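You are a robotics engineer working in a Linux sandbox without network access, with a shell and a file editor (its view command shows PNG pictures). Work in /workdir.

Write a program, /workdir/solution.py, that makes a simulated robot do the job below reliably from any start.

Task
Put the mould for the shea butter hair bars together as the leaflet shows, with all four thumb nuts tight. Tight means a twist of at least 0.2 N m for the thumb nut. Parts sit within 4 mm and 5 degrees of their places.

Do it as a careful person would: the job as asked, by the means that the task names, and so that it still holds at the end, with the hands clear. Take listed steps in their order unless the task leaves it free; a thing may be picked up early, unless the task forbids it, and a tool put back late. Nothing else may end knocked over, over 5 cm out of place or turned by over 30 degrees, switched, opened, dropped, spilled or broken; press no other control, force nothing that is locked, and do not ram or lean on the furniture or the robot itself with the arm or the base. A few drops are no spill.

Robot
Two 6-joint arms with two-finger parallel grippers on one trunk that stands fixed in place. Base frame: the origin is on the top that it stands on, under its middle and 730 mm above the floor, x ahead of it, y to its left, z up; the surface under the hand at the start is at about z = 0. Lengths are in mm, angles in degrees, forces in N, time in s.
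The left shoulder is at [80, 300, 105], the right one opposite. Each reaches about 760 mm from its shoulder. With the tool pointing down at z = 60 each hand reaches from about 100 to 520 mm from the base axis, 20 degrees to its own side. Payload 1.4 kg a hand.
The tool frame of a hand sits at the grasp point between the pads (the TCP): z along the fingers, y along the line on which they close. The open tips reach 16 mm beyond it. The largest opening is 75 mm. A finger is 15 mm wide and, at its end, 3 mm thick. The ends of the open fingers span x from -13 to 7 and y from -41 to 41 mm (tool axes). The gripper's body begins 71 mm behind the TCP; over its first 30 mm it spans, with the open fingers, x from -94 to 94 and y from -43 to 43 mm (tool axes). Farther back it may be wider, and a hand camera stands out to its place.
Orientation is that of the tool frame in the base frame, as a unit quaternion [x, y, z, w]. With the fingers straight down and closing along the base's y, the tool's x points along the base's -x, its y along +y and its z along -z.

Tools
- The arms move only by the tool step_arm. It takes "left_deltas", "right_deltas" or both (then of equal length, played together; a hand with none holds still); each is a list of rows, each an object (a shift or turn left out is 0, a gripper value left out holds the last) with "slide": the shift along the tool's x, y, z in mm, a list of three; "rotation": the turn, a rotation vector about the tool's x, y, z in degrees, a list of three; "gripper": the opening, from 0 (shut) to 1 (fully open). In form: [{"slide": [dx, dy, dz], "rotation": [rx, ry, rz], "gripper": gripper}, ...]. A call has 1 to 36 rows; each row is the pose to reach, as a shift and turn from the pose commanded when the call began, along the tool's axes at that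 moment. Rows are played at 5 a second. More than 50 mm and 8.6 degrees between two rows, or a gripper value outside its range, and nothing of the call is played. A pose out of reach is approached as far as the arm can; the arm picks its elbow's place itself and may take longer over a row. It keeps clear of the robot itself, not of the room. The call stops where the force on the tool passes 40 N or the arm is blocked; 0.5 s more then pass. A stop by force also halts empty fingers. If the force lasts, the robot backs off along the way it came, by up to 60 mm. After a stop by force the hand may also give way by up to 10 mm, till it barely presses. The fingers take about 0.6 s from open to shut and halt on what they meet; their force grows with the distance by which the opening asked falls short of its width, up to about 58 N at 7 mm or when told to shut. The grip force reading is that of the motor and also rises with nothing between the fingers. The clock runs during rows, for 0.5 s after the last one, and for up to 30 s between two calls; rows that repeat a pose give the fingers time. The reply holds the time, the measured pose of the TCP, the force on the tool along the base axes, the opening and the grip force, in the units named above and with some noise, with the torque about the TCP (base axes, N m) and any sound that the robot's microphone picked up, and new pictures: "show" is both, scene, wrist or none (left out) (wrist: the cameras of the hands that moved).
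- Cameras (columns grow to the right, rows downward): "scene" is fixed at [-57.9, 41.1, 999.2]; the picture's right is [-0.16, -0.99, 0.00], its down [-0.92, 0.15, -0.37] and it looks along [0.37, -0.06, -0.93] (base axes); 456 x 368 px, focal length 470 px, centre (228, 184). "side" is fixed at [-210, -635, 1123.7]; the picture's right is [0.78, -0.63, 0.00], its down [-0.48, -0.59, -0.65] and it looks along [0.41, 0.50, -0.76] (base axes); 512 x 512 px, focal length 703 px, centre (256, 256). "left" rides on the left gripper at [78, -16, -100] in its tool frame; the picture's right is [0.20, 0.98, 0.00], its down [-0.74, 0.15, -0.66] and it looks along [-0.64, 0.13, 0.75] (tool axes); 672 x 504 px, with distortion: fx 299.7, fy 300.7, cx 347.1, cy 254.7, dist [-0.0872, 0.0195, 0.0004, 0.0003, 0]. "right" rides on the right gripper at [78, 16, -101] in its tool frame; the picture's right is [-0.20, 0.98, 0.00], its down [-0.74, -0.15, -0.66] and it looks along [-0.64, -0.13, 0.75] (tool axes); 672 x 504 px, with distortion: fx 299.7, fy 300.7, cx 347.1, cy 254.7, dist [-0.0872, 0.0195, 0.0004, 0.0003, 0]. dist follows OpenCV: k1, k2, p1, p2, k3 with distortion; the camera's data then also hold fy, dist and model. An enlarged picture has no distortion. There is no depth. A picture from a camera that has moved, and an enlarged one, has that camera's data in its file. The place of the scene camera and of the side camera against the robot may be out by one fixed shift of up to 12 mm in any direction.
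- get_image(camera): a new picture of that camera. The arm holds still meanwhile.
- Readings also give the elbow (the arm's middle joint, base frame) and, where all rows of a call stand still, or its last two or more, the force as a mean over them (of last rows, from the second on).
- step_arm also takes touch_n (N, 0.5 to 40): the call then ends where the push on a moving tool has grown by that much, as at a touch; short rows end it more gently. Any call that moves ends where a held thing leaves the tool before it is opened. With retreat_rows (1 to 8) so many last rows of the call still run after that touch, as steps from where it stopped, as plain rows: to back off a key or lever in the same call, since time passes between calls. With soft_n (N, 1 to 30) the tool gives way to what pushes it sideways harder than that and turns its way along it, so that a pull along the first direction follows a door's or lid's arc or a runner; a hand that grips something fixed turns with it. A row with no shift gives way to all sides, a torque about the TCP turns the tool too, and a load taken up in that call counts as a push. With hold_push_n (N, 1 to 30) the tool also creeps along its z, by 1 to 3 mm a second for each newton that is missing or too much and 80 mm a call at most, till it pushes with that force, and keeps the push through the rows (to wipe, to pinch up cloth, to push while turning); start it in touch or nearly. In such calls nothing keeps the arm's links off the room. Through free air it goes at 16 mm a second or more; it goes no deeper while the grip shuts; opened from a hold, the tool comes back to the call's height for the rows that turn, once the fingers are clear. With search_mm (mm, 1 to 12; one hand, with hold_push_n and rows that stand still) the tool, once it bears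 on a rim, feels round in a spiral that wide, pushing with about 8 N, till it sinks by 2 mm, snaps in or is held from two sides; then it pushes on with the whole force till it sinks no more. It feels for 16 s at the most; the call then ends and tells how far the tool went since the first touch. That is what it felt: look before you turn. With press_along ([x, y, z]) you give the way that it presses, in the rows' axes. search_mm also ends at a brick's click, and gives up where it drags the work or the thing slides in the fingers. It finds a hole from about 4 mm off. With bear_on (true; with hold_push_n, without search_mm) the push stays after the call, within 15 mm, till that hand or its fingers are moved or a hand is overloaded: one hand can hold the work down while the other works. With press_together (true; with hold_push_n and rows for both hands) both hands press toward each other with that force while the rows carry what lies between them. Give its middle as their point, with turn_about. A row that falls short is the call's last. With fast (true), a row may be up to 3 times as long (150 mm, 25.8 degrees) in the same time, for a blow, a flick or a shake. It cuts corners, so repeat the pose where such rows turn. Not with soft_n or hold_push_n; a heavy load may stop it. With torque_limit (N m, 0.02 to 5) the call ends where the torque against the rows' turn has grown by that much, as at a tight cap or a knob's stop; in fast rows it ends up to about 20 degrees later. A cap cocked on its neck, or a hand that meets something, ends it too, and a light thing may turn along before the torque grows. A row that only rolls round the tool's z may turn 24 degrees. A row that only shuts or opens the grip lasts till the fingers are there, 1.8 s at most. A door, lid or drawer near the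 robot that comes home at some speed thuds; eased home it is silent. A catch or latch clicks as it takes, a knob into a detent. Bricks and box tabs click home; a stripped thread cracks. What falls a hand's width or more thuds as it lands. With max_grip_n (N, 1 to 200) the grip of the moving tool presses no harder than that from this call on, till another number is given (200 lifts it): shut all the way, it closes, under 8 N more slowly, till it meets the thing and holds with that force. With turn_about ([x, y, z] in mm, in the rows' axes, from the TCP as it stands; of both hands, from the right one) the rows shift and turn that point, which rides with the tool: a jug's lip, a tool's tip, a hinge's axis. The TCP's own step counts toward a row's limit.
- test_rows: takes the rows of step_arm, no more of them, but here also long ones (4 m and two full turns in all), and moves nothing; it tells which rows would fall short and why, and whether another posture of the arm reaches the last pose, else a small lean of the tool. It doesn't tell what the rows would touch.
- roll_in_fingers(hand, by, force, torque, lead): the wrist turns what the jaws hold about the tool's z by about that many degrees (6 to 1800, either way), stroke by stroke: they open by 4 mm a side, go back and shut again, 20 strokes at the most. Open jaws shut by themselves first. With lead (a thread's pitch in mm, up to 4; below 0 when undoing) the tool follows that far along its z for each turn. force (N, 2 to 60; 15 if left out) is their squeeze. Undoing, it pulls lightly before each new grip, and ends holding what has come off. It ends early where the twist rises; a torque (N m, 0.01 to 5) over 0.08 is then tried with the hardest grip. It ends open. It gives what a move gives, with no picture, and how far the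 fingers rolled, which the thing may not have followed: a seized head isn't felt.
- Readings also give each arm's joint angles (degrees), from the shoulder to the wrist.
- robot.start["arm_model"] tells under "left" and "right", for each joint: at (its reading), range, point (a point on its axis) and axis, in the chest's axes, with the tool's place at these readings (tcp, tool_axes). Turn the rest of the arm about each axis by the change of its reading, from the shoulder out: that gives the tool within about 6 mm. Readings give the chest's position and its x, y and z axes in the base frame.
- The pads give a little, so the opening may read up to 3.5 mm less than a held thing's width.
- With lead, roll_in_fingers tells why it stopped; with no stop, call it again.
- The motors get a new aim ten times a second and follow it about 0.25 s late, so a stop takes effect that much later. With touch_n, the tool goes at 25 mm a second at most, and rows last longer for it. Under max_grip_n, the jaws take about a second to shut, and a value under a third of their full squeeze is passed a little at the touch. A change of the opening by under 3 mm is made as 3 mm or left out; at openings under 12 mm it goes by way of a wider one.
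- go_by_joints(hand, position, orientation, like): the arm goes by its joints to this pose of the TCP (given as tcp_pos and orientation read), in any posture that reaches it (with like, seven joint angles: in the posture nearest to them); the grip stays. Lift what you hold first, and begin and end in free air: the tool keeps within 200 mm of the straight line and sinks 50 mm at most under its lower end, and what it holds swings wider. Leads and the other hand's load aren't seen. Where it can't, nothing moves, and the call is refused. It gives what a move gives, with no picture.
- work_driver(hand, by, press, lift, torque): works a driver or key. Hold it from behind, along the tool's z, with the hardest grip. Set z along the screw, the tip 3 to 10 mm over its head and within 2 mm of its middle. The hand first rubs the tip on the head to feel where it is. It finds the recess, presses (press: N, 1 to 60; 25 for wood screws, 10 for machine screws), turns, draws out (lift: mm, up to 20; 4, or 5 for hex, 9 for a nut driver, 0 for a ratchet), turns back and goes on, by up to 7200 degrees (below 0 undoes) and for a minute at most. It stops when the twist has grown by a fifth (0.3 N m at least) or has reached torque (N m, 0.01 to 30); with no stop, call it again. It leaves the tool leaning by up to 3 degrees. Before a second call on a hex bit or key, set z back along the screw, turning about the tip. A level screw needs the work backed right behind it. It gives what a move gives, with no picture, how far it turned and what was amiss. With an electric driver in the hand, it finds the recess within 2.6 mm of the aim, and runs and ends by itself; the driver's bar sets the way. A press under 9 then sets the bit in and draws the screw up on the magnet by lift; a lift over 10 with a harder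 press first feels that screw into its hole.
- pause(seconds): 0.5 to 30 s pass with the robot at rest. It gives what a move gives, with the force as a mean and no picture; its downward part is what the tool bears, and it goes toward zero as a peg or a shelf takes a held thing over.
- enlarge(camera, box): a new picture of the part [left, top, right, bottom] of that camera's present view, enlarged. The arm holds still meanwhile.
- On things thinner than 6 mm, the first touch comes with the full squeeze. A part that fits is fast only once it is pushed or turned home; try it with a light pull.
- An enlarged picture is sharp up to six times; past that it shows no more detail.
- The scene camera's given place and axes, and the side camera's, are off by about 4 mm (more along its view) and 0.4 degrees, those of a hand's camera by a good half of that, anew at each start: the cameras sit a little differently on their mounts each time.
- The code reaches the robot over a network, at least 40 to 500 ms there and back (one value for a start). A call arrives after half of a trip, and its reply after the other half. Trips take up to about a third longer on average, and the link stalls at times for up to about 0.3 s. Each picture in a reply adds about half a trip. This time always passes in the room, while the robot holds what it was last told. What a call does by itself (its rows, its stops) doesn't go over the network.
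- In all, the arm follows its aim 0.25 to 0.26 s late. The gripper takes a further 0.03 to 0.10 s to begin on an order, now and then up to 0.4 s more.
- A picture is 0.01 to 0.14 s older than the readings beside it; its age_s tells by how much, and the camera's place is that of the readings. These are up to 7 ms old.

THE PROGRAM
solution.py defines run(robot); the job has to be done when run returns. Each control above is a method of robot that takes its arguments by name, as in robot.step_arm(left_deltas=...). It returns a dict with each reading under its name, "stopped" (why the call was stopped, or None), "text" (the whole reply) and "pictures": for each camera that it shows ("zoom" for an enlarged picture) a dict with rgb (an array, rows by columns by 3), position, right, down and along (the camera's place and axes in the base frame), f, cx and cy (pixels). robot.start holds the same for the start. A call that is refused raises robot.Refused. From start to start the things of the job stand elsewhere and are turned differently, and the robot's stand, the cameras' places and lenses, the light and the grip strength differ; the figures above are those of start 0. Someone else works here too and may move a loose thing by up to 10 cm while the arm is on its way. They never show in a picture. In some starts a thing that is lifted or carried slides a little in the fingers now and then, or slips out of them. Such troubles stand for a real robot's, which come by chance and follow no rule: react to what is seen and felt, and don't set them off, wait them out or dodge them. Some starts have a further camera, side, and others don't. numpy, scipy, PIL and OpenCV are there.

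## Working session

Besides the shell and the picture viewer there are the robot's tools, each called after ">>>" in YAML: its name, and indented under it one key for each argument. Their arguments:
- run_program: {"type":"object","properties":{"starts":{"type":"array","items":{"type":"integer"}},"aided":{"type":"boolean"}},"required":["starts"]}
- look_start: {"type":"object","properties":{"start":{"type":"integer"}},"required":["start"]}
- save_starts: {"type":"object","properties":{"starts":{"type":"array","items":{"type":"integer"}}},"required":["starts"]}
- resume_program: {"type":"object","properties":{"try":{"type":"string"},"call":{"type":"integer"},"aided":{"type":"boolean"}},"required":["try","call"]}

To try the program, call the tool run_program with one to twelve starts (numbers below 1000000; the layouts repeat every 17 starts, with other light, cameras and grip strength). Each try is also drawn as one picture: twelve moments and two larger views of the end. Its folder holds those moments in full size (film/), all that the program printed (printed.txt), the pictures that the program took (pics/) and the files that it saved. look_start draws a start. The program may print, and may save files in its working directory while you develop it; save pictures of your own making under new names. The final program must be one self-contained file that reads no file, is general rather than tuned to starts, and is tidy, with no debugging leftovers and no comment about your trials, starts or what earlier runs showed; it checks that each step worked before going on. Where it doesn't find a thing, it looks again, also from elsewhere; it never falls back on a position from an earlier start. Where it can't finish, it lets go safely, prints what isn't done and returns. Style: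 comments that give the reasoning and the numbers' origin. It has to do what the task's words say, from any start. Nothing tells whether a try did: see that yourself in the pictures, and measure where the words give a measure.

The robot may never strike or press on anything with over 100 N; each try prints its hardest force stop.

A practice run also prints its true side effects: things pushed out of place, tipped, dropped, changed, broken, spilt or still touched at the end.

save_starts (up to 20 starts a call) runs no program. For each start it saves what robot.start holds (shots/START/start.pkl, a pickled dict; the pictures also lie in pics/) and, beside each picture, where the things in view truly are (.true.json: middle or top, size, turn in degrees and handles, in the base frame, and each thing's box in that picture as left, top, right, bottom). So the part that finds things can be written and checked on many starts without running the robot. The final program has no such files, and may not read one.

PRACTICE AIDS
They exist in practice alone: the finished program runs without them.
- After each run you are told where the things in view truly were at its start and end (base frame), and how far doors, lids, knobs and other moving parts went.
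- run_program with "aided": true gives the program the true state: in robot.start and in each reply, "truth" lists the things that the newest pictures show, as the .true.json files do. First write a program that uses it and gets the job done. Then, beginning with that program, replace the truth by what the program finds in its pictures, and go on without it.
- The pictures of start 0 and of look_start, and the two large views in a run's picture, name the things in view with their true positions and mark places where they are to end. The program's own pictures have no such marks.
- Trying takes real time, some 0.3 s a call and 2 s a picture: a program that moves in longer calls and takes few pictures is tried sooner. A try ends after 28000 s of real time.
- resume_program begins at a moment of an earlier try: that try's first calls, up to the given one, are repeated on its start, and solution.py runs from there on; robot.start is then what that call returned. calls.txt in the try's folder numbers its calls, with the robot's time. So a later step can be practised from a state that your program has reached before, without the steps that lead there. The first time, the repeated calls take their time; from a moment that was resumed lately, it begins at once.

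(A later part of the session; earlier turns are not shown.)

>>> run_program:
  starts: [210,211,212,213,214,215,216,225,217,218,220,226]

```text
start 210: the program ran to its end; ended at 1533 s after 815 calls; force stops 0; side effects: none; picture: runs/021_start210/film.png
truly, at the start (base frame, mm): long mould wall middle [401.0, 394.0, 23.0], turned 2.0 degrees; mould end wall middle [260.0, -315.0, 28.0], turned -82.0 degrees; clamp bar middle [384.0, 293.0, 7.0], turned 5.0 degrees; long mould wall middle [108.0, -11.0, 23.0], turned 82.0 degrees; mould end wall middle [296.0, -310.0, 28.0], turned -82.0 degrees; clamp bar middle [418.0, 175.0, 7.0], turned 97.0 degrees; long divider middle [331.0, -305.0, 27.0], turned -82.0 degrees; cross divider middle [153.0, -329.0, 35.0], turned -82.0 degrees; cross divider middle [189.0, -324.0, 35.0], turned -82.0 degrees; cross divider middle [224.0, -319.0, 35.0], turned -82.0 degrees; thumb nut middle [124.0, 200.0, 8.0], turned 157.0 degrees; thumb nut middle [314.0, 206.0, 8.0], turned -114.0 degrees; thumb nut middle [233.0, 156.0, 8.0], turned -163.0 degrees; thumb nut middle [232.0, 355.0, 8.0], turned 41.0 degrees; slotted block middle [242.0, -317.0, 8.0], turned 8.0 degrees; small hair roller middle [385.0, -531.0, 31.0], turned -180.0 degrees
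truly, at the end (base frame, mm): long mould wall middle [357.0, -18.0, 36.0], turned -90.0 degrees; mould end wall middle [299.0, -103.0, 37.0], turned -180.0 degrees; clamp bar middle [302.0, 78.0, 66.0], turned 0.0 degrees; long mould wall middle [247.0, -19.0, 36.0], turned 89.0 degrees; mould end wall middle [303.0, 65.0, 37.0], turned 0.0 degrees; clamp bar middle [301.0, -116.0, 66.0], turned 180.0 degrees; long divider middle [301.0, -19.0, 36.0], turned 89.0 degrees; cross divider middle [301.0, 22.0, 44.0], turned -179.0 degrees; cross divider middle [300.0, -60.0, 44.0], turned 0.0 degrees; cross divider middle [301.0, -19.0, 44.0], turned 0.0 degrees; thumb nut middle [356.0, -116.0, 80.0], turned 7.0 degrees; thumb nut middle [247.0, 78.0, 80.0], turned -56.0 degrees; thumb nut middle [246.0, -116.0, 80.0], turned 161.0 degrees; thumb nut middle [357.0, 78.0, 80.0], turned 70.0 degrees; slotted block middle [242.0, -317.0, 8.0], turned 8.0 degrees; small hair roller middle [385.0, -531.0, 31.0], turned -180.0 degrees
the mould is together and its four nuts are tight
calls 815 time 1533.2 cpu 113

start 211: the program ran to its end; ended at 1512 s after 786 calls; force stops 0; side effects: none; picture: runs/021_start211/film.png
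truly, at the start (base frame, mm): long mould wall middle [351.0, 190.0, 23.0], turned -96.0 degrees; mould end wall middle [341.0, -318.0, 28.0], turned -88.0 degrees; clamp bar middle [78.0, 128.0, 7.0], turned -121.0 degrees; long mould wall middle [401.0, 195.0, 23.0], turned 90.0 degrees; mould end wall middle [377.0, -316.0, 28.0], turned -88.0 degrees; clamp bar middle [190.0, 277.0, 7.0], turned -106.0 degrees; long divider middle [413.0, -315.0, 27.0], turned -88.0 degrees; cross divider middle [233.0, -322.0, 35.0], turned -88.0 degrees; cross divider middle [269.0, -320.0, 35.0], turned -88.0 degrees; cross divider middle [305.0, -319.0, 35.0], turned -88.0 degrees; thumb nut middle [502.0, 112.0, 8.0], turned 90.0 degrees; thumb nut middle [232.0, 118.0, 8.0], turned -175.0 degrees; thumb nut middle [144.0, -142.0, 8.0], turned 21.0 degrees; thumb nut middle [484.0, 197.0, 8.0], turned 144.0 degrees; slotted block middle [323.0, -318.0, 8.0], turned 2.0 degrees; leaflet middle [581.0, -137.0, 133.0], turned -87.0 degrees
truly, at the end (base frame, mm): long mould wall middle [357.0, -71.0, 36.0], turned -90.0 degrees; mould end wall middle [299.0, -154.0, 37.0], turned -180.0 degrees; clamp bar middle [302.0, 27.0, 66.0], turned -1.0 degrees; long mould wall middle [247.0, -70.0, 36.0], turned 89.0 degrees; mould end wall middle [302.0, 14.0, 37.0], turned 0.0 degrees; clamp bar middle [301.0, -167.0, 66.0], turned 0.0 degrees; long divider middle [301.0, -70.0, 36.0], turned 89.0 degrees; cross divider middle [301.0, -70.0, 44.0], turned 0.0 degrees; cross divider middle [301.0, -111.0, 44.0], turned 0.0 degrees; cross divider middle [302.0, -30.0, 44.0], turned 0.0 degrees; thumb nut middle [248.0, 28.0, 80.0], turned 24.0 degrees; thumb nut middle [246.0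, -166.0, 80.0], turned 165.0 degrees; thumb nut middle [356.0, -167.0, 80.0], turned 27.0 degrees; thumb nut middle [358.0, 27.0, 80.0], turned -173.0 degrees; slotted block middle [323.0, -318.0, 8.0], turned 2.0 degrees; large hair roller middle [319.0, -581.0, 31.0], turned -180.0 degrees
the mould is together and its four nuts are tight
calls 786 time 1511.7 cpu 118

start 212: the program ran to its end; ended at 1761 s after 972 calls; force stops 0; side effects: none; picture: runs/021_start212/film.png
truly, at the start (base frame, mm): long mould wall middle [354.0, 129.0, 23.0], turned -95.0 degrees; mould end wall middle [303.0, -425.0, 28.0], turned -104.0 degrees; clamp bar middle [283.0, 83.0, 7.0], turned 84.0 degrees; long mould wall middle [403.0, 193.0, 23.0], turned 91.0 degrees; mould end wall middle [338.0, -433.0, 28.0], turned -104.0 degrees; clamp bar middle [134.0, 106.0, 7.0], turned -20.0 degrees; long divider middle [373.0, -442.0, 27.0], turned -104.0 degrees; cross divider middle [199.0, -399.0, 35.0], turned -104.0 degrees; cross divider middle [234.0, -408.0, 35.0], turned -104.0 degrees; cross divider middle [268.0, -416.0, 35.0], turned -104.0 degrees; thumb nut middle [189.0, 7.0, 8.0], turned 100.0 degrees; thumb nut middle [519.0, 208.0, 8.0], turned 4.0 degrees; thumb nut middle [343.0, 291.0, 8.0], turned 62.0 degrees; thumb nut middle [134.0, 31.0, 8.0], turned 120.0 degrees; medium hair roller middle [253.0, -631.0, 31.0], turned -180.0 degrees; slotted block middle [286.0, -420.0, 8.0], turned -14.0 degrees
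truly, at the end (base frame, mm): long mould wall middle [358.0, -121.0, 36.0], turned -91.0 degrees; mould end wall middle [300.0, -204.0, 37.0], turned 179.0 degrees; clamp bar middle [303.0, -23.0, 66.0], turned 179.0 degrees; long mould wall middle [247.0, -120.0, 36.0], turned 89.0 degrees; mould end wall middle [303.0, -36.0, 37.0], turned -1.0 degrees; clamp bar middle [301.0, -217.0, 66.0], turned -1.0 degrees; long divider middle [302.0, -121.0, 36.0], turned 89.0 degrees; cross divider middle [302.0, -120.0, 44.0], turned 179.0 degrees; cross divider middle [302.0, -161.0, 44.0], turned -1.0 degrees; cross divider middle [302.0, -80.0, 44.0], turned -1.0 degrees; thumb nut middle [356.0, -217.0, 80.0], turned 118.0 degrees; thumb nut middle [248.0, -22.0, 80.0], turned -22.0 degrees; thumb nut middle [358.0, -23.0, 80.0], turned -90.0 degrees; thumb nut middle [246.0, -216.0, 80.0], turned 148.0 degrees; slotted block middle [287.0, -421.0, 8.0], turned -14.0 degrees; large hair roller middle [319.0, -631.0, 31.0], turned -180.0 degrees
the mould is together and its four nuts are tight
calls 972 time 1761.0 cpu 137

start 213: the program ran to its end; ended at 1634 s after 835 calls; force stops 0; side effects: none; picture: runs/021_start213/film.png
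truly, at the start (base frame, mm): long mould wall middle [195.0, 760.0, 23.0], turned 6.0 degrees; mould end wall middle [346.0, 5.0, 28.0], turned -86.0 degrees; clamp bar middle [384.0, 483.0, 7.0], turned 79.0 degrees; long mould wall middle [157.0, 422.0, 23.0], turned -103.0 degrees; mould end wall middle [382.0, 8.0, 28.0], turned -86.0 degrees; clamp bar middle [459.0, 496.0, 7.0], turned 96.0 degrees; long divider middle [418.0, 10.0, 27.0], turned -86.0 degrees; cross divider middle [238.0, -3.0, 35.0], turned -86.0 degrees; cross divider middle [274.0, 0.0, 35.0], turned -86.0 degrees; cross divider middle [310.0, 3.0, 35.0], turned -86.0 degrees; thumb nut middle [243.0, 615.0, 8.0], turned 111.0 degrees; thumb nut middle [80.0, 508.0, 8.0], turned 164.0 degrees; thumb nut middle [143.0, 581.0, 8.0], turned -179.0 degrees; thumb nut middle [368.0, 599.0, 8.0], turned 108.0 degrees; large hair roller middle [385.0, -299.0, 31.0], turned 180.0 degrees; small hair roller middle [385.0, -231.0, 31.0], turned -180.0 degrees
truly, at the end (base frame, mm): long mould wall middle [356.0, 280.0, 36.0], turned -90.0 degrees; mould end wall middle [299.0, 195.0, 37.0], turned -180.0 degrees; clamp bar middle [301.0, 182.0, 66.0], turned 0.0 degrees; long mould wall middle [245.0, 279.0, 36.0], turned 90.0 degrees; mould end wall middle [298.0, 364.0, 37.0], turned 0.0 degrees; clamp bar middle [300.0, 377.0, 66.0], turned 1.0 degrees; long divider middle [299.0, 280.0, 36.0], turned -89.0 degrees; cross divider middle [299.0, 280.0, 44.0], turned 1.0 degrees; cross divider middle [300.0, 239.0, 44.0], turned 0.0 degrees; cross divider middle [299.0, 321.0, 44.0], turned 1.0 degrees; thumb nut middle [246.0, 377.0, 80.0], turned 159.0 degrees; thumb nut middle [356.0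, 183.0, 80.0], turned 143.0 degrees; thumb nut middle [246.0, 183.0, 80.0], turned 168.0 degrees; thumb nut middle [356.0, 377.0, 80.0], turned 116.0 degrees; large hair roller middle [319.0, -231.0, 31.0], turned -180.0 degrees; small hair roller middle [385.0, -231.0, 31.0], turned -180.0 degrees
the clamp bar is not where it was; trying again
the mould is together and its four nuts are tight
calls 835 time 1633.6 cpu 115

start 214: the program ran to its end; ended at 1692 s after 799 calls; force stops 0; side effects: none; picture: runs/021_start214/film.png
truly, at the start (base frame, mm): long mould wall middle [303.0, 250.0, 23.0], turned 76.0 degrees; mould end wall middle [268.0, -256.0, 28.0], turned -83.0 degrees; clamp bar middle [159.0, 374.0, 7.0], turned 108.0 degrees; long mould wall middle [375.0, 224.0, 23.0], turned 90.0 degrees; mould end wall middle [303.0, -251.0, 28.0], turned -83.0 degrees; clamp bar middle [486.0, 302.0, 7.0], turned -49.0 degrees; long divider middle [339.0, -247.0, 27.0], turned -83.0 degrees; cross divider middle [161.0, -269.0, 35.0], turned -83.0 degrees; cross divider middle [196.0, -265.0, 35.0], turned -83.0 degrees; cross divider middle [232.0, -260.0, 35.0], turned -83.0 degrees; thumb nut middle [213.0, 194.0, 8.0], turned 62.0 degrees; thumb nut middle [264.0, 392.0, 8.0], turned 179.0 degrees; thumb nut middle [182.0, 107.0, 8.0], turned -23.0 degrees; thumb nut middle [392.0, 387.0, 8.0], turned -143.0 degrees; slotted block middle [250.0, -258.0, 8.0], turned 7.0 degrees; leaflet middle [553.0, -93.0, 133.0], turned -88.0 degrees
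truly, at the end (base frame, mm): long mould wall middle [357.0, -19.0, 36.0], turned -90.0 degrees; mould end wall middle [300.0, 65.0, 37.0], turned 0.0 degrees; clamp bar middle [303.0, -116.0, 66.0], turned 180.0 degrees; long mould wall middle [246.0, -18.0, 36.0], turned 90.0 degrees; mould end wall middle [301.0, -103.0, 37.0], turned 179.0 degrees; clamp bar middle [301.0, 79.0, 66.0], turned 0.0 degrees; long divider middle [301.0, -19.0, 36.0], turned -90.0 degrees; cross divider middle [301.0, 22.0, 44.0], turned -1.0 degrees; cross divider middle [301.0, -18.0, 44.0], turned -1.0 degrees; cross divider middle [301.0, -59.0, 44.0], turned 179.0 degrees; thumb nut middle [357.0, 79.0, 80.0], turned 127.0 degrees; thumb nut middle [247.0, -116.0, 80.0], turned 86.0 degrees; thumb nut middle [357.0, -115.0, 80.0], turned -6.0 degrees; thumb nut middle [247.0, 78.0, 80.0], turned -127.0 degrees; large hair roller middle [319.0, -531.0, 31.0], turned -180.0 degrees; small hair roller middle [385.0, -531.0, 31.0], turned -180.0 degrees
the mould is together and its four nuts are tight
calls 799 time 1691.8 cpu 118

start 215: the program ran to its end; ended at 1835 s after 894 calls; force stops 0; side effects: none; picture: runs/021_start215/film.png
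truly, at the start (base frame, mm): long mould wall middle [364.0, 331.0, 23.0], turned -92.0 degrees; mould end wall middle [304.0, -274.0, 28.0], turned -103.0 degrees; clamp bar middle [241.0, 294.0, 7.0], turned -101.0 degrees; long mould wall middle [472.0, 340.0, 23.0], turned -107.0 degrees; mould end wall middle [339.0, -282.0, 28.0], turned -103.0 degrees; clamp bar middle [103.0, 86.0, 7.0], turned 121.0 degrees; long divider middle [374.0, -290.0, 27.0], turned -103.0 degrees; cross divider middle [199.0, -250.0, 35.0], turned -103.0 degrees; cross divider middle [234.0, -258.0, 35.0], turned -103.0 degrees; cross divider middle [269.0, -266.0, 35.0], turned -103.0 degrees; thumb nut middle [305.0, 351.0, 8.0], turned 25.0 degrees; thumb nut middle [206.0, 432.0, 8.0], turned 177.0 degrees; thumb nut middle [312.0, 428.0, 8.0], turned 158.0 degrees; thumb nut middle [130.0, 240.0, 8.0], turned 151.0 degrees; slotted block middle [287.0, -270.0, 8.0], turned -13.0 degrees; small hair roller middle [385.0, -481.0, 31.0], turned -180.0 degrees
truly, at the end (base frame, mm): long mould wall middle [356.0, 30.0, 36.0], turned -90.0 degrees; mould end wall middle [301.0, -54.0, 37.0], turned 179.0 degrees; clamp bar middle [302.0, 128.0, 66.0], turned 180.0 degrees; long mould wall middle [246.0, 31.0, 36.0], turned 90.0 degrees; mould end wall middle [302.0, 115.0, 37.0], turned -1.0 degrees; clamp bar middle [301.0, -67.0, 66.0], turned 0.0 degrees; long divider middle [301.0, 31.0, 36.0], turned -91.0 degrees; cross divider middle [301.0, 71.0, 44.0], turned -1.0 degrees; cross divider middle [301.0, 30.0, 44.0], turned 179.0 degrees; cross divider middle [300.0, -10.0, 44.0], turned 179.0 degrees; thumb nut middle [357.0, -66.0, 80.0], turned 42.0 degrees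; thumb nut middle [358.0, 128.0, 80.0], turned -171.0 degrees; thumb nut middle [248.0, 128.0, 80.0], turned -180.0 degrees; thumb nut middle [247.0, -66.0, 80.0], turned 12.0 degrees; slotted block middle [287.0, -270.0, 8.0], turned -13.0 degrees; small hair roller middle [385.0, -481.0, 31.0], turned -180.0 degrees
the left arm stopped: stopped in row 10 (left hand): the held thing left the tool; the commanded pose is now the measured one; trying again
the thumb nut has left the left hand
the hands have no room to meet; trying again
the hands have no room to meet; trying again
the hands have no room to meet; trying again
the hands have no room to meet; trying again
the mould is together and its four nuts are tight
calls 894 time 1835.4 cpu 139

start 216: the program ran to its end; ended at 1655 s after 869 calls; force stops 0; side effects: none; picture: runs/021_start216/film.png
truly, at the start (base frame, mm): long mould wall middle [343.0, 471.0, 23.0], turned -100.0 degrees; mould end wall middle [205.0, -104.0, 28.0], turned -108.0 degrees; clamp bar middle [162.0, 391.0, 7.0], turned 20.0 degrees; long mould wall middle [401.0, 445.0, 23.0], turned 90.0 degrees; mould end wall middle [239.0, -115.0, 28.0], turned -108.0 degrees; clamp bar middle [275.0, 448.0, 7.0], turned -96.0 degrees; long divider middle [274.0, -126.0, 27.0], turned -108.0 degrees; cross divider middle [103.0, -70.0, 35.0], turned -108.0 degrees; cross divider middle [137.0, -81.0, 35.0], turned -108.0 degrees; cross divider middle [171.0, -92.0, 35.0], turned -108.0 degrees; thumb nut middle [190.0, 138.0, 8.0], turned -67.0 degrees; thumb nut middle [170.0, 516.0, 8.0], turned -153.0 degrees; thumb nut middle [561.0, 425.0, 8.0], turned 175.0 degrees; thumb nut middle [90.0, 175.0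, 8.0], turned 73.0 degrees; small hair roller middle [385.0, -331.0, 31.0], turned -180.0 degrees; large hair roller middle [319.0, -331.0, 31.0], turned -180.0 degrees
truly, at the end (base frame, mm): long mould wall middle [245.0, 180.0, 36.0], turned 90.0 degrees; mould end wall middle [299.0, 264.0, 37.0], turned 1.0 degrees; clamp bar middle [300.0, 277.0, 66.0], turned 0.0 degrees; long mould wall middle [355.0, 181.0, 36.0], turned -90.0 degrees; mould end wall middle [299.0, 96.0, 37.0], turned -179.0 degrees; clamp bar middle [301.0, 84.0, 66.0], turned -180.0 degrees; long divider middle [299.0, 181.0, 36.0], turned -90.0 degrees; cross divider middle [299.0, 221.0, 44.0], turned 1.0 degrees; cross divider middle [298.0, 180.0, 44.0], turned 1.0 degrees; cross divider middle [299.0, 140.0, 44.0], turned 0.0 degrees; thumb nut middle [356.0, 84.0, 80.0], turned 128.0 degrees; thumb nut middle [246.0, 83.0, 80.0], turned 138.0 degrees; thumb nut middle [355.0, 278.0, 80.0], turned 108.0 degrees; thumb nut middle [245.0, 277.0, 80.0], turned -173.0 degrees; large hair roller middle [319.0, -331.0, 31.0], turned -180.0 degrees; medium hair roller middle [253.0, -331.0, 31.0], turned -180.0 degrees
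the thumb nut is not where it was; trying again
out of the left arm's reach; trying again
the mould is together and its four nuts are tight
calls 869 time 1655.3 cpu 130

start 225: the program ran to its end; ended at 1535 s after 796 calls; force stops 0; side effects: none; picture: runs/021_start225/film.png
truly, at the start (base frame, mm): long mould wall middle [362.0, 452.0, 23.0], turned 81.0 degrees; mould end wall middle [279.0, -114.0, 28.0], turned -67.0 degrees; clamp bar middle [539.0, 485.0, 7.0], turned 79.0 degrees; long mould wall middle [431.0, 143.0, 23.0], turned -76.0 degrees; mould end wall middle [312.0, -99.0, 28.0], turned -67.0 degrees; clamp bar middle [296.0, 420.0, 7.0], turned -89.0 degrees; long divider middle [345.0, -85.0, 27.0], turned -67.0 degrees; cross divider middle [179.0, -156.0, 35.0], turned -67.0 degrees; cross divider middle [213.0, -142.0, 35.0], turned -67.0 degrees; cross divider middle [246.0, -128.0, 35.0], turned -67.0 degrees; thumb nut middle [165.0, 441.0, 8.0], turned -130.0 degrees; thumb nut middle [67.0, 424.0, 8.0], turned -21.0 degrees; thumb nut middle [131.0, 184.0, 8.0], turned -83.0 degrees; thumb nut middle [26.0, 564.0, 8.0], turned -157.0 degrees; small hair roller middle [385.0, -331.0, 31.0], turned -180.0 degrees; large hair roller middle [319.0, -331.0, 31.0], turned -180.0 degrees
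truly, at the end (base frame, mm): long mould wall middle [243.0, 182.0, 36.0], turned 90.0 degrees; mould end wall middle [298.0, 266.0, 37.0], turned 0.0 degrees; clamp bar middle [298.0, 279.0, 66.0], turned 0.0 degrees; long mould wall middle [353.0, 182.0, 36.0], turned -90.0 degrees; mould end wall middle [298.0, 97.0, 37.0], turned -180.0 degrees; clamp bar middle [298.0, 86.0, 66.0], turned 180.0 degrees; long divider middle [298.0, 182.0, 36.0], turned -90.0 degrees; cross divider middle [298.0, 142.0, 44.0], turned 0.0 degrees; cross divider middle [298.0, 222.0, 44.0], turned 0.0 degrees; cross divider middle [298.0, 182.0, 44.0], turned 0.0 degrees; thumb nut middle [354.0, 278.0, 80.0], turned -121.0 degrees; thumb nut middle [244.0, 85.0, 80.0], turned -32.0 degrees; thumb nut middle [354.0, 84.0, 80.0], turned -29.0 degrees; thumb nut middle [244.0, 279.0, 80.0], turned -171.0 degrees; small hair roller middle [385.0, -331.0, 31.0], turned -180.0 degrees; large hair roller middle [319.0, -331.0, 31.0], turned -180.0 degrees
the mould is together and its four nuts are tight
calls 796 time 1535.3 cpu 100

start 217: the program ran to its end; ended at 1653 s after 729 calls; force stops 0; side effects: none; picture: runs/021_start217/film.png
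truly, at the start (base frame, mm): long mould wall middle [324.0, 543.0, 23.0], turned -90.0 degrees; mould end wall middle [229.0, 37.0, 28.0], turned -82.0 degrees; clamp bar middle [113.0, 459.0, 7.0], turned 159.0 degrees; long mould wall middle [405.0, 548.0, 23.0], turned -95.0 degrees; mould end wall middle [264.0, 42.0, 28.0], turned -82.0 degrees; clamp bar middle [248.0, 486.0, 7.0], turned -65.0 degrees; long divider middle [300.0, 47.0, 27.0], turned -82.0 degrees; cross divider middle [122.0, 22.0, 35.0], turned -82.0 degrees; cross divider middle [157.0, 27.0, 35.0], turned -82.0 degrees; cross divider middle [193.0, 32.0, 35.0], turned -82.0 degrees; thumb nut middle [233.0, 603.0, 8.0], turned -58.0 degrees; thumb nut middle [307.0, 711.0, 8.0], turned 128.0 degrees; thumb nut middle [194.0, 383.0, 8.0], turned 146.0 degrees; thumb nut middle [136.0, 594.0, 8.0], turned -76.0 degrees; large hair roller middle [385.0, -299.0, 31.0], turned 180.0 degrees; small hair roller middle [385.0, -231.0, 31.0], turned -180.0 degrees
truly, at the end (base frame, mm): long mould wall middle [243.0, 281.0, 36.0], turned 89.0 degrees; mould end wall middle [298.0, 365.0, 37.0], turned -1.0 degrees; clamp bar middle [297.0, 184.0, 66.0], turned 0.0 degrees; long mould wall middle [353.0, 280.0, 36.0], turned -91.0 degrees; mould end wall middle [296.0, 197.0, 37.0], turned 179.0 degrees; clamp bar middle [299.0, 378.0, 66.0], turned 180.0 degrees; long divider middle [297.0, 281.0, 36.0], turned -91.0 degrees; cross divider middle [297.0, 281.0, 44.0], turned -1.0 degrees; cross divider middle [296.0, 240.0, 44.0], turned 0.0 degrees; cross divider middle [298.0, 321.0, 44.0], turned 0.0 degrees; thumb nut middle [243.0, 184.0, 80.0], turned -67.0 degrees; thumb nut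 middle [245.0, 378.0, 80.0], turned -99.0 degrees; thumb nut middle [353.0, 183.0, 80.0], turned 75.0 degrees; thumb nut middle [355.0, 377.0, 80.0], turned -57.0 degrees; small hair roller middle [385.0, -231.0, 31.0], turned -180.0 degrees; large hair roller middle [319.0, -231.0, 31.0], turned -180.0 degrees
the mould is together and its four nuts are tight
calls 729 time 1652.9 cpu 101

start 218: the program ran to its end; ended at 1498 s after 816 calls; force stops 0; side effects: none; picture: runs/021_start218/film.png
truly, at the start (base frame, mm): long mould wall middle [334.0, 337.0, 23.0], turned -88.0 degrees; mould end wall middle [342.0, -231.0, 28.0], turned -115.0 degrees; clamp bar middle [208.0, 278.0, 7.0], turned 60.0 degrees; long mould wall middle [394.0, 327.0, 23.0], turned 92.0 degrees; mould end wall middle [374.0, -246.0, 28.0], turned -115.0 degrees; clamp bar middle [214.0, 395.0, 7.0], turned -174.0 degrees; long divider middle [407.0, -261.0, 27.0], turned -115.0 degrees; cross divider middle [244.0, -185.0, 35.0], turned -115.0 degrees; cross divider middle [277.0, -200.0, 35.0], turned -115.0 degrees; cross divider middle [309.0, -215.0, 35.0], turned -115.0 degrees; thumb nut middle [413.0, 517.0, 8.0], turned 178.0 degrees; thumb nut middle [455.0, 200.0, 8.0], turned -2.0 degrees; thumb nut middle [142.0, 78.0, 8.0], turned 176.0 degrees; thumb nut middle [-18.0, 172.0, 8.0], turned 94.0 degrees; slotted block middle [326.0, -223.0, 8.0], turned -25.0 degrees; small hair roller middle [385.0, -431.0, 31.0], turned -180.0 degrees
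truly, at the end (base frame, mm): long mould wall middle [246.0, 79.0, 36.0], turned 91.0 degrees; mould end wall middle [299.0, 164.0, 37.0], turned 1.0 degrees; clamp bar middle [303.0, -16.0, 66.0], turned -179.0 degrees; long mould wall middle [355.0, 81.0, 36.0], turned -89.0 degrees; mould end wall middle [300.0, -4.0, 37.0], turned -179.0 degrees; clamp bar middle [299.0, 178.0, 66.0], turned -179.0 degrees; long divider middle [300.0, 80.0, 36.0], turned -89.0 degrees; cross divider middle [299.0, 121.0, 44.0], turned 1.0 degrees; cross divider middle [300.0, 40.0, 44.0], turned -179.0 degrees; cross divider middle [300.0, 81.0, 44.0], turned -179.0 degrees; thumb nut middle [247.0, -17.0, 80.0], turned 150.0 degrees; thumb nut middle [355.0, 178.0, 80.0], turned 125.0 degrees; thumb nut middle [357.0, -16.0, 80.0], turned -136.0 degrees; thumb nut middle [245.0, 177.0, 80.0], turned 114.0 degrees; slotted block middle [326.0, -223.0, 8.0], turned -25.0 degrees; small hair roller middle [385.0, -431.0, 31.0], turned -180.0 degrees
the mould is together and its four nuts are tight
calls 816 time 1497.9 cpu 111

start 220: the program ran to its end; ended at 1869 s after 852 calls; force stops 0; side effects: none; picture: runs/021_start220/film.png
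truly, at the start (base frame, mm): long mould wall middle [450.0, 368.0, 23.0], turned -77.0 degrees; mould end wall middle [269.0, 10.0, 28.0], turned -55.0 degrees; clamp bar middle [163.0, 246.0, 7.0], turned -113.0 degrees; long mould wall middle [374.0, 590.0, 23.0], turned -26.0 degrees; mould end wall middle [299.0, 30.0, 28.0], turned -55.0 degrees; clamp bar middle [36.0, 588.0, 7.0], turned -109.0 degrees; long divider middle [328.0, 51.0, 27.0], turned -55.0 degrees; cross divider middle [180.0, -52.0, 35.0], turned -55.0 degrees; cross divider middle [210.0, -31.0, 35.0], turned -55.0 degrees; cross divider middle [239.0, -11.0, 35.0], turned -55.0 degrees; thumb nut middle [315.0, 446.0, 8.0], turned 153.0 degrees; thumb nut middle [132.0, 400.0, 8.0], turned -141.0 degrees; thumb nut middle [237.0, 589.0, 8.0], turned -10.0 degrees; thumb nut middle [340.0, 684.0, 8.0], turned -118.0 degrees; large hair roller middle [385.0, -299.0, 31.0], turned 180.0 degrees; small hair roller middle [385.0, -231.0, 31.0], turned -180.0 degrees
truly, at the end (base frame, mm): long mould wall middle [245.0, 279.0, 36.0], turned 90.0 degrees; mould end wall middle [300.0, 196.0, 37.0], turned -179.0 degrees; clamp bar middle [301.0, 183.0, 66.0], turned -180.0 degrees; long mould wall middle [355.0, 281.0, 36.0], turned -90.0 degrees; mould end wall middle [299.0, 364.0, 37.0], turned 1.0 degrees; clamp bar middle [300.0, 377.0, 66.0], turned -180.0 degrees; long divider middle [299.0, 280.0, 36.0], turned -90.0 degrees; cross divider middle [299.0, 280.0, 44.0], turned 1.0 degrees; cross divider middle [299.0, 239.0, 44.0], turned 1.0 degrees; cross divider middle [299.0, 320.0, 44.0], turned 1.0 degrees; thumb nut middle [246.0, 183.0, 80.0], turned -174.0 degrees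; thumb nut middle [246.0, 377.0, 80.0], turned -37.0 degrees; thumb nut middle [356.0, 377.0, 80.0], turned 30.0 degrees; thumb nut middle [356.0, 183.0, 80.0], turned 132.0 degrees; small hair roller middle [385.0, -231.0, 31.0], turned -180.0 degrees; large hair roller middle [319.0, -231.0, 31.0], turned -180.0 degrees
the mould is together and its four nuts are tight
calls 852 time 1868.5 cpu 102

start 226: the program ran to its end; ended at 1589 s after 839 calls; force stops 0; side effects: none; picture: runs/021_start226/film.png
truly, at the start (base frame, mm): long mould wall middle [316.0, 227.0, 23.0], turned -82.0 degrees; mould end wall middle [307.0, -281.0, 28.0], turned -66.0 degrees; clamp bar middle [156.0, 408.0, 7.0], turned -15.0 degrees; long mould wall middle [413.0, 242.0, 23.0], turned 99.0 degrees; mould end wall middle [340.0, -267.0, 28.0], turned -66.0 degrees; clamp bar middle [444.0, 48.0, 7.0], turned 72.0 degrees; long divider middle [373.0, -252.0, 27.0], turned -66.0 degrees; cross divider middle [208.0, -324.0, 35.0], turned -66.0 degrees; cross divider middle [241.0, -310.0, 35.0], turned -66.0 degrees; cross divider middle [274.0, -295.0, 35.0], turned -66.0 degrees; thumb nut middle [252.0, 223.0, 8.0], turned -149.0 degrees; thumb nut middle [400.0, 445.0, 8.0], turned 96.0 degrees; thumb nut middle [529.0, 265.0, 8.0], turned 145.0 degrees; thumb nut middle [123.0, 216.0, 8.0], turned -127.0 degrees; slotted block middle [290.0, -288.0, 8.0], turned 24.0 degrees; small hair roller middle [385.0, -531.0, 31.0], turned -180.0 degrees
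truly, at the end (base frame, mm): long mould wall middle [357.0, -20.0, 36.0], turned -90.0 degrees; mould end wall middle [301.0, -104.0, 37.0], turned 180.0 degrees; clamp bar middle [301.0, -116.0, 66.0], turned 180.0 degrees; long mould wall middle [247.0, -20.0, 36.0], turned 90.0 degrees; mould end wall middle [301.0, 64.0, 37.0], turned 0.0 degrees; clamp bar middle [303.0, 77.0, 66.0], turned 179.0 degrees; long divider middle [301.0, -20.0, 36.0], turned 90.0 degrees; cross divider middle [301.0, -20.0, 44.0], turned 0.0 degrees; cross divider middle [301.0, -61.0, 44.0], turned 0.0 degrees; cross divider middle [301.0, 21.0, 44.0], turned 0.0 degrees; thumb nut middle [248.0, 78.0, 80.0], turned -98.0 degrees; thumb nut middle [356.0, -117.0, 80.0], turned -1.0 degrees; thumb nut middle [358.0, 77.0, 80.0], turned 125.0 degrees; thumb nut middle [246.0, -116.0, 80.0], turned -164.0 degrees; slotted block middle [290.0, -288.0, 8.0], turned 24.0 degrees; small hair roller middle [385.0, -531.0, 31.0], turned -180.0 degrees
the left arm stopped: stopped in row 7 (left hand): the held thing left the tool; the commanded pose is now the measured one; trying again
the thumb nut has left the left hand
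the mould is together and its four nuts are tight
calls 839 time 1588.6 cpu 116
```

```bash
cd /workdir && grep -v "  view\|in hand\|test_rows" runs/021_start215/log.txt | grep -n -A45 "held thing left" | head -110 | cut -c1-260
```

```text
187: 478  880.4 step_arm -> left joints allow a turn about the tool's z of: [180.0, -60.0] | heard: thud | stopped in row 10 (left hand): the held thing left the tool; the commanded pose is now the measured one
188: 478  880.4 TROUBLE the left arm stopped: stopped in row 10 (left hand): the held thing left the tool; the commanded pose is now the measured one 
189- 478  880.4 CHECKPOINT nut ['300812', '247216'] 2277
190- 480  881.3 DROPPED nut at [351.1 247.3 126.3]
191- 484  887.7 close in nut known True kept False at [391.5 291.8   7.6] up [0.0, -0.0, -1.0] y [0.0, -1.0, 0.0]
192- 487  895.0 close in nut known True kept True at [391.6 291.8   7.6] up [0.0, 0.0, -1.0] y [0.0, -1.0, -0.0]
193- 487  895.0 CHECKPOINT nut ['300812', '247216'] 2311
194- 488  895.0 plan nut left cost 3.1 spot 0 margin 6 grasp [-1.5 -1.3 19. ] [ 0.  0. -1.]
195- 493  907.4 near [-0.6  0.4 -0.3] [ 0.1 -0.3 -0.1]
196- 495  910.7 at grasp [-0.3 -0.8  0.2] [-0.1  0.3  0.1]
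197- 501  924.5 line up [ 3.2 -1.1 -0. ] [-2.2 -5.8 -0.2] height 29.7 worst 3.38 leeway 12.7
198- 504  928.3 line up [-0.1 -1.3 -0. ] [ 0.1 -0.1 -0.1] height 4.6 worst 1.32 leeway 12.4
199- 505  932.5 nudge [-0.1, -0.38, 0.01] left [0.08, -0.03, 0.05, -0.2, -0.05, 0.0] trail [[1.24, 0.38, -0.01, -0.42], [1.34, 0.33, 0.0, -0.17], [1.0, 0.0, 0.03, 0.0]]
200- 507  932.5 line up [ 0.6 -0.4 -0. ] [ 0.4 -0.4 -0.2] height 4.9 worst 0.72 leeway 12.5
201- 510  936.3 dipped -1.3 [-0.6 -0.   6.4]
202- 514  947.5 turned [0.  0.1 5.4] lag [-0.   0.8  0.   0.  -0.1 -0.8]
203- 517  950.9 pulled [0.  0.1 5.4]
204- 521  959.2 wound back arc 242 nut 5.6 hand [-2.8  2.1 23.2] base [312.3  34.1   7.1] 89.3
205- 523  967.4 spin lag [ 0.7  1.4 -0.7  0.2 -1.  -1.4] M [-0.01, -0.04, 0.09] width 25.2
206- 524  970.7 spin lag [-0.4 -1.5  1.2 -1.3  0.5 -2.2] M [-0.1, 0.0, 0.03] width 24.9
207- 528  977.5 wound back arc 240 nut 5.0 hand [-0.2  1.2 23.1] base [312.2  34.1   7.1] 89.3
208- 530  985.9 spin lag [ 0.8  1.6 -1.   0.6 -1.2 -2.5] M [0.07, 0.09, 0.05] width 24.4
209- 531  988.7 spin lag [-0.3 -1.4  1.1 -1.2  0.8 -2.3] M [-0.3, -0.26, 0.08] width 24.4
210- 535  995.9 wound back arc 242 nut 4.3 hand [-1.3  2.1 22.5] base [312.1  33.9   7.1] 89.2
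211- 537 1003.8 spin lag [ 0.8  1.6 -1.1  0.8 -1.2 -2.4] M [0.05, -0.02, 0.06] width 25.8
212- 538 1007.0 spin lag [-0.3 -1.4  0.9 -1.   0.7 -1.9] M [-0.09, -0.07, 0.07] width 25.5
213- 542 1014.1 wound back arc 242 nut 3.7 hand [-1.9  2.1 23.7] base [312.1  33.9   7.1] 89.2
214- 544 1022.6 spin lag [ 0.9  1.6 -0.9  0.4 -1.2 -2.6] M [0.06, 0.09, 0.05] width 26.1
215- 545 1026.1 spin lag [-0.3 -1.2  0.9 -1.   0.6 -1.8] M [-0.16, 0.0, 0.1] width 26.1
216- 549 1033.2 wound back arc 242 nut 3.0 hand [-1.1  1.5 23.1] base [312.6  34.1   7.1] 89.2
217- 551 1041.9 spin lag [ 0.8  1.2 -0.5  0.2 -1.1 -1.2] M [-0.03, -0.16, 0.05] width 24.6
218- 552 1045.8 spin lag [-0.4 -1.5  1.1 -1.3  0.7 -2. ] M [-0.24, -0.03, 0.06] width 24.4
219- 556 1052.9 wound back arc 242 nut 2.3 hand [-1.9  2.2 23.5] base [312.6  34.2   7.1] 89.2
220- 558 1061.6 spin lag [ 0.7  1.4 -0.7  0.2 -1.1 -1.5] M [0.01, -0.12, 0.07] width 25.5
221- 559 1065.2 spin lag [-0.5 -1.1  0.6 -0.7  0.3 -2. ] M [-0.09, 0.04, 0.06] width 25.2
222- 563 1072.2 wound back arc 242 nut 1.7 hand [-1.   1.3 23.4] base [312.7  34.3   7.1] 89.1
223- 565 1080.7 spin lag [ 0.8  1.7 -1.1  0.8 -1.2 -2.7] M [-0.05, 0.08, 0.06] width 26.1
224- 566 1084.6 spin lag [-0.4 -1.4  1.  -1.2  0.8 -1.6] M [-0.15, -0.1, 0.08] width 26.1
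225- 570 1091.7 wound back arc 242 nut 1.0 hand [-1.8  2.7 23.8] base [312.6  34.3   7.1] 89.0
226- 572 1099.6 spin lag [ 0.8  1.6 -0.8  0.5 -1.3 -2.7] M [-0.01, 0.14, 0.1] width 25.2
227- 573 1102.7 spin lag [-0.4 -1.4  1.1 -1.2  0.6 -2. ] M [-0.22, 0.01, 0.1] width 24.4
228- 577 1109.7 wound back arc 242 nut 0.3 hand [-1.9  1.1 24.1] base [313.1  34.6   7.1] 89.1
229- 579 1116.8 step_arm -> left joints allow a turn about the tool's z of: [200.0, -40.0] | stopped in row 7 (left hand): the torque grew by the amount asked; the commanded pose is now the measured one
230- 584 1122.3 wound back arc 242 nut 0.2 hand [-3.5  1.  22.9] base [312.9  34.3   7.1] 89.0
231- 586 1126.8 twist 0.3 lag [-0.3  1.4 -1.7  0.   0.  -2.2] F [-7.0, 1.5, -0.3] M [-0.01, 0.1, 0.3] width 24.1 54.3
232- 587 1128.1 twist 0.3 lag [-0.   1.4 -1.9  0.1  0.  -3. ] F [-5.8, 3.1, -0.9] M [-0.11, 0.26, 0.3] width 24.1 53.8
233- 588 1129.4 twist 0.34 lag [-0.1  1.1 -1.5 -0.3 -0.1 -2.8] F [-5.5, 2.0, 0.2] M [-0.05, 0.1, 0.34] width 24.1 54.1
```

```bash
cd /workdir && grep -v "  view\|in hand\|test_rows" runs/021_start216/log.txt | grep -B12 -A14 "TROUBLE" | cut -c1-260; echo ======; grep -v "  view\|in hand\|test_rows" runs/021_start226/log.txt | grep -B6 -A22 "TROUBLE" | cut -c1-260
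```

```text
 324  545.9 line up [-1.3  0.1 -0. ] [ 0.   0.4 -0. ] height 5.7 worst 1.37 leeway 4.6
 325  549.6 nudge [0.31, -0.02, -0.04] left [-0.05, 0.01, 0.01, 0.22, 0.05, -0.24] trail [[1.41, 0.47, 0.2, -0.78], [1.13, 0.32, 0.02, -0.13], [0.71, -0.01, 0.02, 0.01]]
 327  549.6 line up [-0.7  0.4 -0. ] [ 0.1  0.1 -0.2] height 6.1 worst 1.00 leeway 4.7
 328  553.3 nudge [0.17, 0.05, -0.17] left [-0.05, -0.02, 0.07, 0.26, -0.02, -0.07] trail [[1.4, 0.47, 0.26, -0.84], [1.13, 0.32, 0.03, -0.12], [0.72, -0.01, -0.05, 0.01]]
 330  553.3 line up [-1.5  0.5 -0. ] [ 0.1  0.4 -0.1] height 5.8 worst 1.78 leeway 4.7
 331  556.9 nudge [0.37, 0.09, -0.1] left [-0.07, 0.0, 0.0, 0.07, -0.12, -0.1] trail [[1.39, 0.48, 0.33, -0.89], [1.13, 0.32, 0.02, -0.13], [0.72, -0.01, -0.07, 0.01]]
 333  556.9 line up [-0.3 -0.2 -0. ] [-0.1 -0.1 -0. ] height 6.5 worst 0.44 leeway 4.7
 336  560.8 dipped -7.8 [-1.   0.2 10.8]
 339  564.0 lowered [-0.5  0.2  0.5] 0.8
 343  569.0 placed [-0.6 -1.1  0.1] [ 0.3 -0.  -0.2] match 1.00
 343  569.0 CHECKPOINT nut ['297088', '221016'] 1405
 343  569.0 plan nut left cost 2.9 spot 0 margin 6 grasp [-1.  -1.7 19. ] [ 0.  0. -1.]
 349  580.8 TROUBLE the thumb nut is not where it was 
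 349  580.8 CHECKPOINT nut ['297088', '221020'] 1428
 353  589.6 close in nut known True kept False at [199.6 589.4   7.6] up [0.0, -0.0, 1.0] y [0.0, 1.0, 0.0]
 356  596.2 close in nut known True kept True at [199.3 590.    7.6] up [0.0, -0.0, 1.0] y [0.0, 1.0, 0.0]
 356  596.2 CHECKPOINT nut ['297088', '221020'] 1462
 357  596.2 plan nut left cost 2.8 spot 0 margin 6 grasp [-1.5  1.3 19. ] [ 0. -0. -1.]
 362  611.0 near [ 0.8 -1.3  1.4] [-0.1  0.4  0. ]
 364  614.1 at grasp [-1.   0.3  0.3] [ 0.1 -0.1  0. ]
 370  627.6 line up [ 3.2  1.  -0.1] [  1.4 -11.    0.4] height 31.2 worst 3.41 leeway 14.0
 373  630.8 line up [ 0.5  0.4 -0. ] [ 0.7  0.1 -0.2] height 7.2 worst 0.68 leeway 13.3
 376  635.1 dipped -1.6 [-0.5  0.5  6.2]
 380  646.1 turned [-0.2 -0.2  5.3] lag [-0.4  0.3  0.8 -0.6 -0.3 -1.7]
 383  649.6 pulled [-0.1 -0.   5.4]
 387  657.5 wound back arc 252 nut 5.4 hand [-1.9  1.  20.4] base [299.1 175.4   7.1] 90.5
 389  665.4 spin lag [ 0.8  1.1 -1.5 -1.3 -1.2 -2.6] M [0.29, -0.01, 0.05] width 26.1
--
 689 1295.3 twist 0.16 lag [ 0.1  1.2 -1.1  0.7 -0.4 -1.7] F [-4.2, 5.0, -0.1] M [-0.06, 0.11, 0.16] width 24.9 57.0
 690 1296.5 twist 0.11 lag [ 0.1  1.2 -1.1  0.8 -0.5 -1.6] F [-4.3, 4.8, -1.1] M [-0.08, 0.31, 0.11] width 24.6 57.1
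 691 1297.7 twist -0.04 lag [ 0.1  1.2 -1.1  1.  -0.7 -0.8] F [-3.0, 3.5, 0.2] M [0.0, 0.38, -0.04] width 24.3 56.8
 692 1298.9 twist 0.24 lag [ 0.1  1.2 -1.1  0.8 -0.8 -2. ] F [-5.2, 3.2, 0.4] M [0.0, 0.22, 0.24] width 24.0 57.1
 693 1300.1 twist 0.33 lag [ 0.1  1.1 -0.9  0.5 -0.8 -2.5] F [-5.8, 2.7, -0.2] M [0.01, 0.07, 0.33] width 24.0 57.2
 694 1301.3 twist 0.52 lag [ 0.1  1.2 -1.1  0.6 -0.8 -3.6] F [-6.1, 4.1, 1.0] M [-0.01, 0.1, 0.52] width 24.0 57.2
 695 1302.5 twist 0.64 lag [ 0.1  1.3 -1.2  0.6 -0.8 -4.5] F [-6.2, 3.3, 0.1] M [0.02, 0.04, 0.64] width 24.0 56.9
 699 1306.7 nut done 0.2
 699 1306.7 CHECKPOINT nut ['303764', '198988'] 3495
 699 1306.7 plan nut left cost 11.5 spot 0 margin 6 grasp [ 1.  -1.7 19. ] [-0.  0. -1.]
 704 1318.8 near [ 0.1 -2.2  7.3] [0.3 0.1 0.2]
 706 1320.9 near [  2.2 -12.3   5.4] [ 2.4  0.6 -0.3]
 706 1320.9 TROUBLE out of the left arm's reach 
 706 1320.9 CHECKPOINT nut ['303764', '217552'] 3525
 707 1326.7 plan nut left cost 12.2 spot 1 margin 6 grasp [-1.8  3.1 20.3] [ 0.2 -0.3 -0.9]
 712 1336.6 near [ 0.7 -0.4  1.3] [-0.1  0.1 -0.4]
 714 1339.5 at grasp [0.2 0.9 2.2] [ 0.1 -0.2  0.1]
 725 1365.8 CHECKPOINT nut ['303764', '218280'] 3615
 726 1365.8 plan nut left cost 3.0 spot 0 margin 6 grasp [ 1.5 -1.3 19. ] [-0.  0. -1.]
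 732 1376.4 near [-1.1 -0.3 -1.2] [ 0.1 -0.1 -0.3]
 734 1379.7 at grasp [ 0.7 -0.6  0.7] [-0.1  0.   0.3]
 740 1391.7 line up [ 0.1 -0.9 -0. ] [ 0.2 -6.3  0.1] height 30.4 worst 0.87 leeway 14.2
 743 1395.8 line up [-0.2 -0.6 -0. ] [ 0.4  0.3 -0.5] height 7.3 worst 0.63 leeway 13.9
 746 1400.4 dipped -1.2 [ 0.7 -0.7  6.5]
 750 1412.0 turned [0.2 0.6 6. ] lag [-0.1  0.6  0.3 -0.1 -0.3 -0.7]
 753 1415.7 pulled [0.2 0.8 6.4]
 757 1424.3 wound back arc 242 nut 5.6 hand [-1.1 -2.9 23.2] base [299.3 176.    7.1] 90.1
======
 688 1249.3 nut done -0.2
 688 1249.3 CHECKPOINT nut ['304096', '197948'] 3538
 688 1249.3 plan nut left cost 9.6 spot 1 margin 6 grasp [-1.9 -0.7 19. ] [ 0.  0. -1.]
 695 1270.6 near [-0.5 -0.5 -2. ] [-0.1 -0.5 -0. ]
 697 1273.0 at grasp [ 1.1 -0.   0.9] [ 0.1 -0.2  0.2]
 701 1283.0 step_arm -> left joints allow a turn about the tool's z of: [110.0, -130.0] | heard: thud | stopped in row 7 (left hand): the held thing left the tool; the commanded pose is now the measured one
 701 1283.0 TROUBLE the left arm stopped: stopped in row 7 (left hand): the held thing left the tool; the commanded pose is now the measured one 
 701 1283.0 CHECKPOINT nut ['304096', '224712'] 3604
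 703 1283.8 DROPPED nut at [417.6 263.3 130.9]
 707 1291.3 close in nut known True kept False at [461.7 269.7   7.6] up [-0.0, 0.0, 1.0] y [0.0, 1.0, -0.0]
 710 1298.9 close in nut known True kept True at [461.4 269.6   7.6] up [-0.0, -0.0, 1.0] y [0.0, 1.0, 0.0]
 710 1298.9 CHECKPOINT nut ['304096', '224712'] 3647
 710 1298.9 plan nut left cost 9.9 spot 1 margin 6 grasp [-2.  0. 19.] [ 0.  0. -1.]
 715 1310.6 near [ 1.  -0.8 -1.3] [ 0.  -0.1 -0. ]
 717 1313.1 at grasp [-0.3  0.8 -0.4] [0.  0.2 0.4]
 728 1336.8 CHECKPOINT nut ['304096', '224928'] 3736
 728 1336.8 plan nut right cost 3.3 spot 0 margin 6 grasp [ 2. -0. 19.] [-0.  0. -1.]
 736 1359.6 near [ 0.5 -0.7  4.7] [0.  0.2 0. ]
 738 1362.4 at grasp [-0.7  0.5  1.5] [ 0.2 -0.   0. ]
 744 1375.4 line up [ 1.8  1.3 -0. ] [ 2.4 -3.5  0.2] height 24.1 worst 2.21 leeway 12.2
 747 1378.6 line up [ 0.5  1.5 -0. ] [-0.  -0.2  0.2] height 5.0 worst 1.58 leeway 12.3
 748 1382.5 nudge [-0.28, -0.28, 0.01] left [0.07, 0.01, -0.02, 0.1, 0.02, 0.12] trail [[1.2, 0.42, 0.95, -0.5], [1.23, 0.6, 0.07, -0.37], [1.2, -0.0, 0.03, -0.01]]
 750 1382.5 line up [-0.7 -0.  -0. ] [-0.6 -0.1  0. ] height 4.7 worst 0.68 leeway 12.5
 753 1386.2 dipped -1.9 [ 0.1 -0.   5.8]
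 757 1397.3 turned [-0.4  0.6  5.4] lag [ 0.   0.3  0.5 -0.5  0.   1. ]
 760 1400.6 pulled [-0.5  0.7  5.5]
 764 1408.2 wound back arc 242 nut 5.3 hand [-1.   1.1 21.2] base [306.6 -20.9   7. ] 89.2
 766 1415.4 spin lag [-0.6  1.7 -1.2  1.9 -0.6  3. ] M [0.02, -0.16, 0.09] width 24.4
 767 1419.2 spin lag [ 0.3 -1.6  0.3 -0.3  1.4  2.5] M [0.12, -0.16, 0.06] width 24.4
```

```bash
cd /workdir && grep -v "  view\|in hand\|test_rows" runs/021_start215/log.txt | grep -B6 -A12 "no room to meet" | cut -c1-300 | head -90
```

```text
 729 1438.3 CHECKPOINT nut ['301860', '248200'] 3891
 729 1438.3 fetch nut left cost 3.9 grasp [-2.   0.  -5.3] [ 0. -0.  1.]
 734 1453.8 near [-1.   0.3 -2.3] [-0.2 -0.2  0. ]
 736 1457.2 at grasp [ 0.2  0.5 -1.1] [ 0.2 -0.1 -0. ]
 738 1462.2 CHECKPOINT nut ['302064', '248284'] 3932
 740 1465.4 meeting first []
 740 1465.4 TROUBLE the hands have no room to meet 
 740 1465.4 CHECKPOINT nut ['303460', '186012'] 3943
 742 1465.4 meeting first []
 742 1465.4 TROUBLE the hands have no room to meet 
 742 1465.4 CHECKPOINT nut ['303460', '186012'] 3952
 744 1465.4 meeting first []
 744 1465.4 TROUBLE the hands have no room to meet 
 744 1465.4 CHECKPOINT nut ['303520', '186012'] 3962
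 746 1465.4 meeting first []
 746 1465.4 TROUBLE the hands have no room to meet 
 746 1465.4 CHECKPOINT nut ['303552', '186016'] 3973
 748 1465.4 meeting first [29.7 33.3 59.7]
 748 1465.4 meeting cost 27.4 of which grasp 19.5 at [257.1  38.  282.4] up [0.03, -0.94, -0.33] grasp [-0.1  0.8 26.4] [ 0.  -0.2 -1. ]
 752 1488.6 reach across 110.0 off [31.8  6.6  0.9] 22.1 match 1.00
 754 1497.0 reach across 110.0 off [53.4  5.9 -6.7] 38.9 match 1.00
 757 1506.8 reach across 110.0 off [59.5  5.3 -6.7] 43.5 match 0.96
 760 1516.0 reach across 110.0 off [60.2  3.2 -5.9] 44.7 match 1.00
 763 1526.9 reach across 65 off [ 62.    3.  -50.8] 46.9 match 1.00
 766 1537.5 reach across 65 off [-3.3 -1.6 -3.2] 1.4 match 1.00
 767 1537.5 reach across 35 off [ -2.8  -1.2 -34. ] 1.6 match 1.00
 769 1542.5 reach across 35 off [-5.1 -2.9 -0.1] 0.8 match 0.98
 771 1545.1 reach across 35 off [ 1.1  0.4 -0.2] 0.7 match 1.00
```

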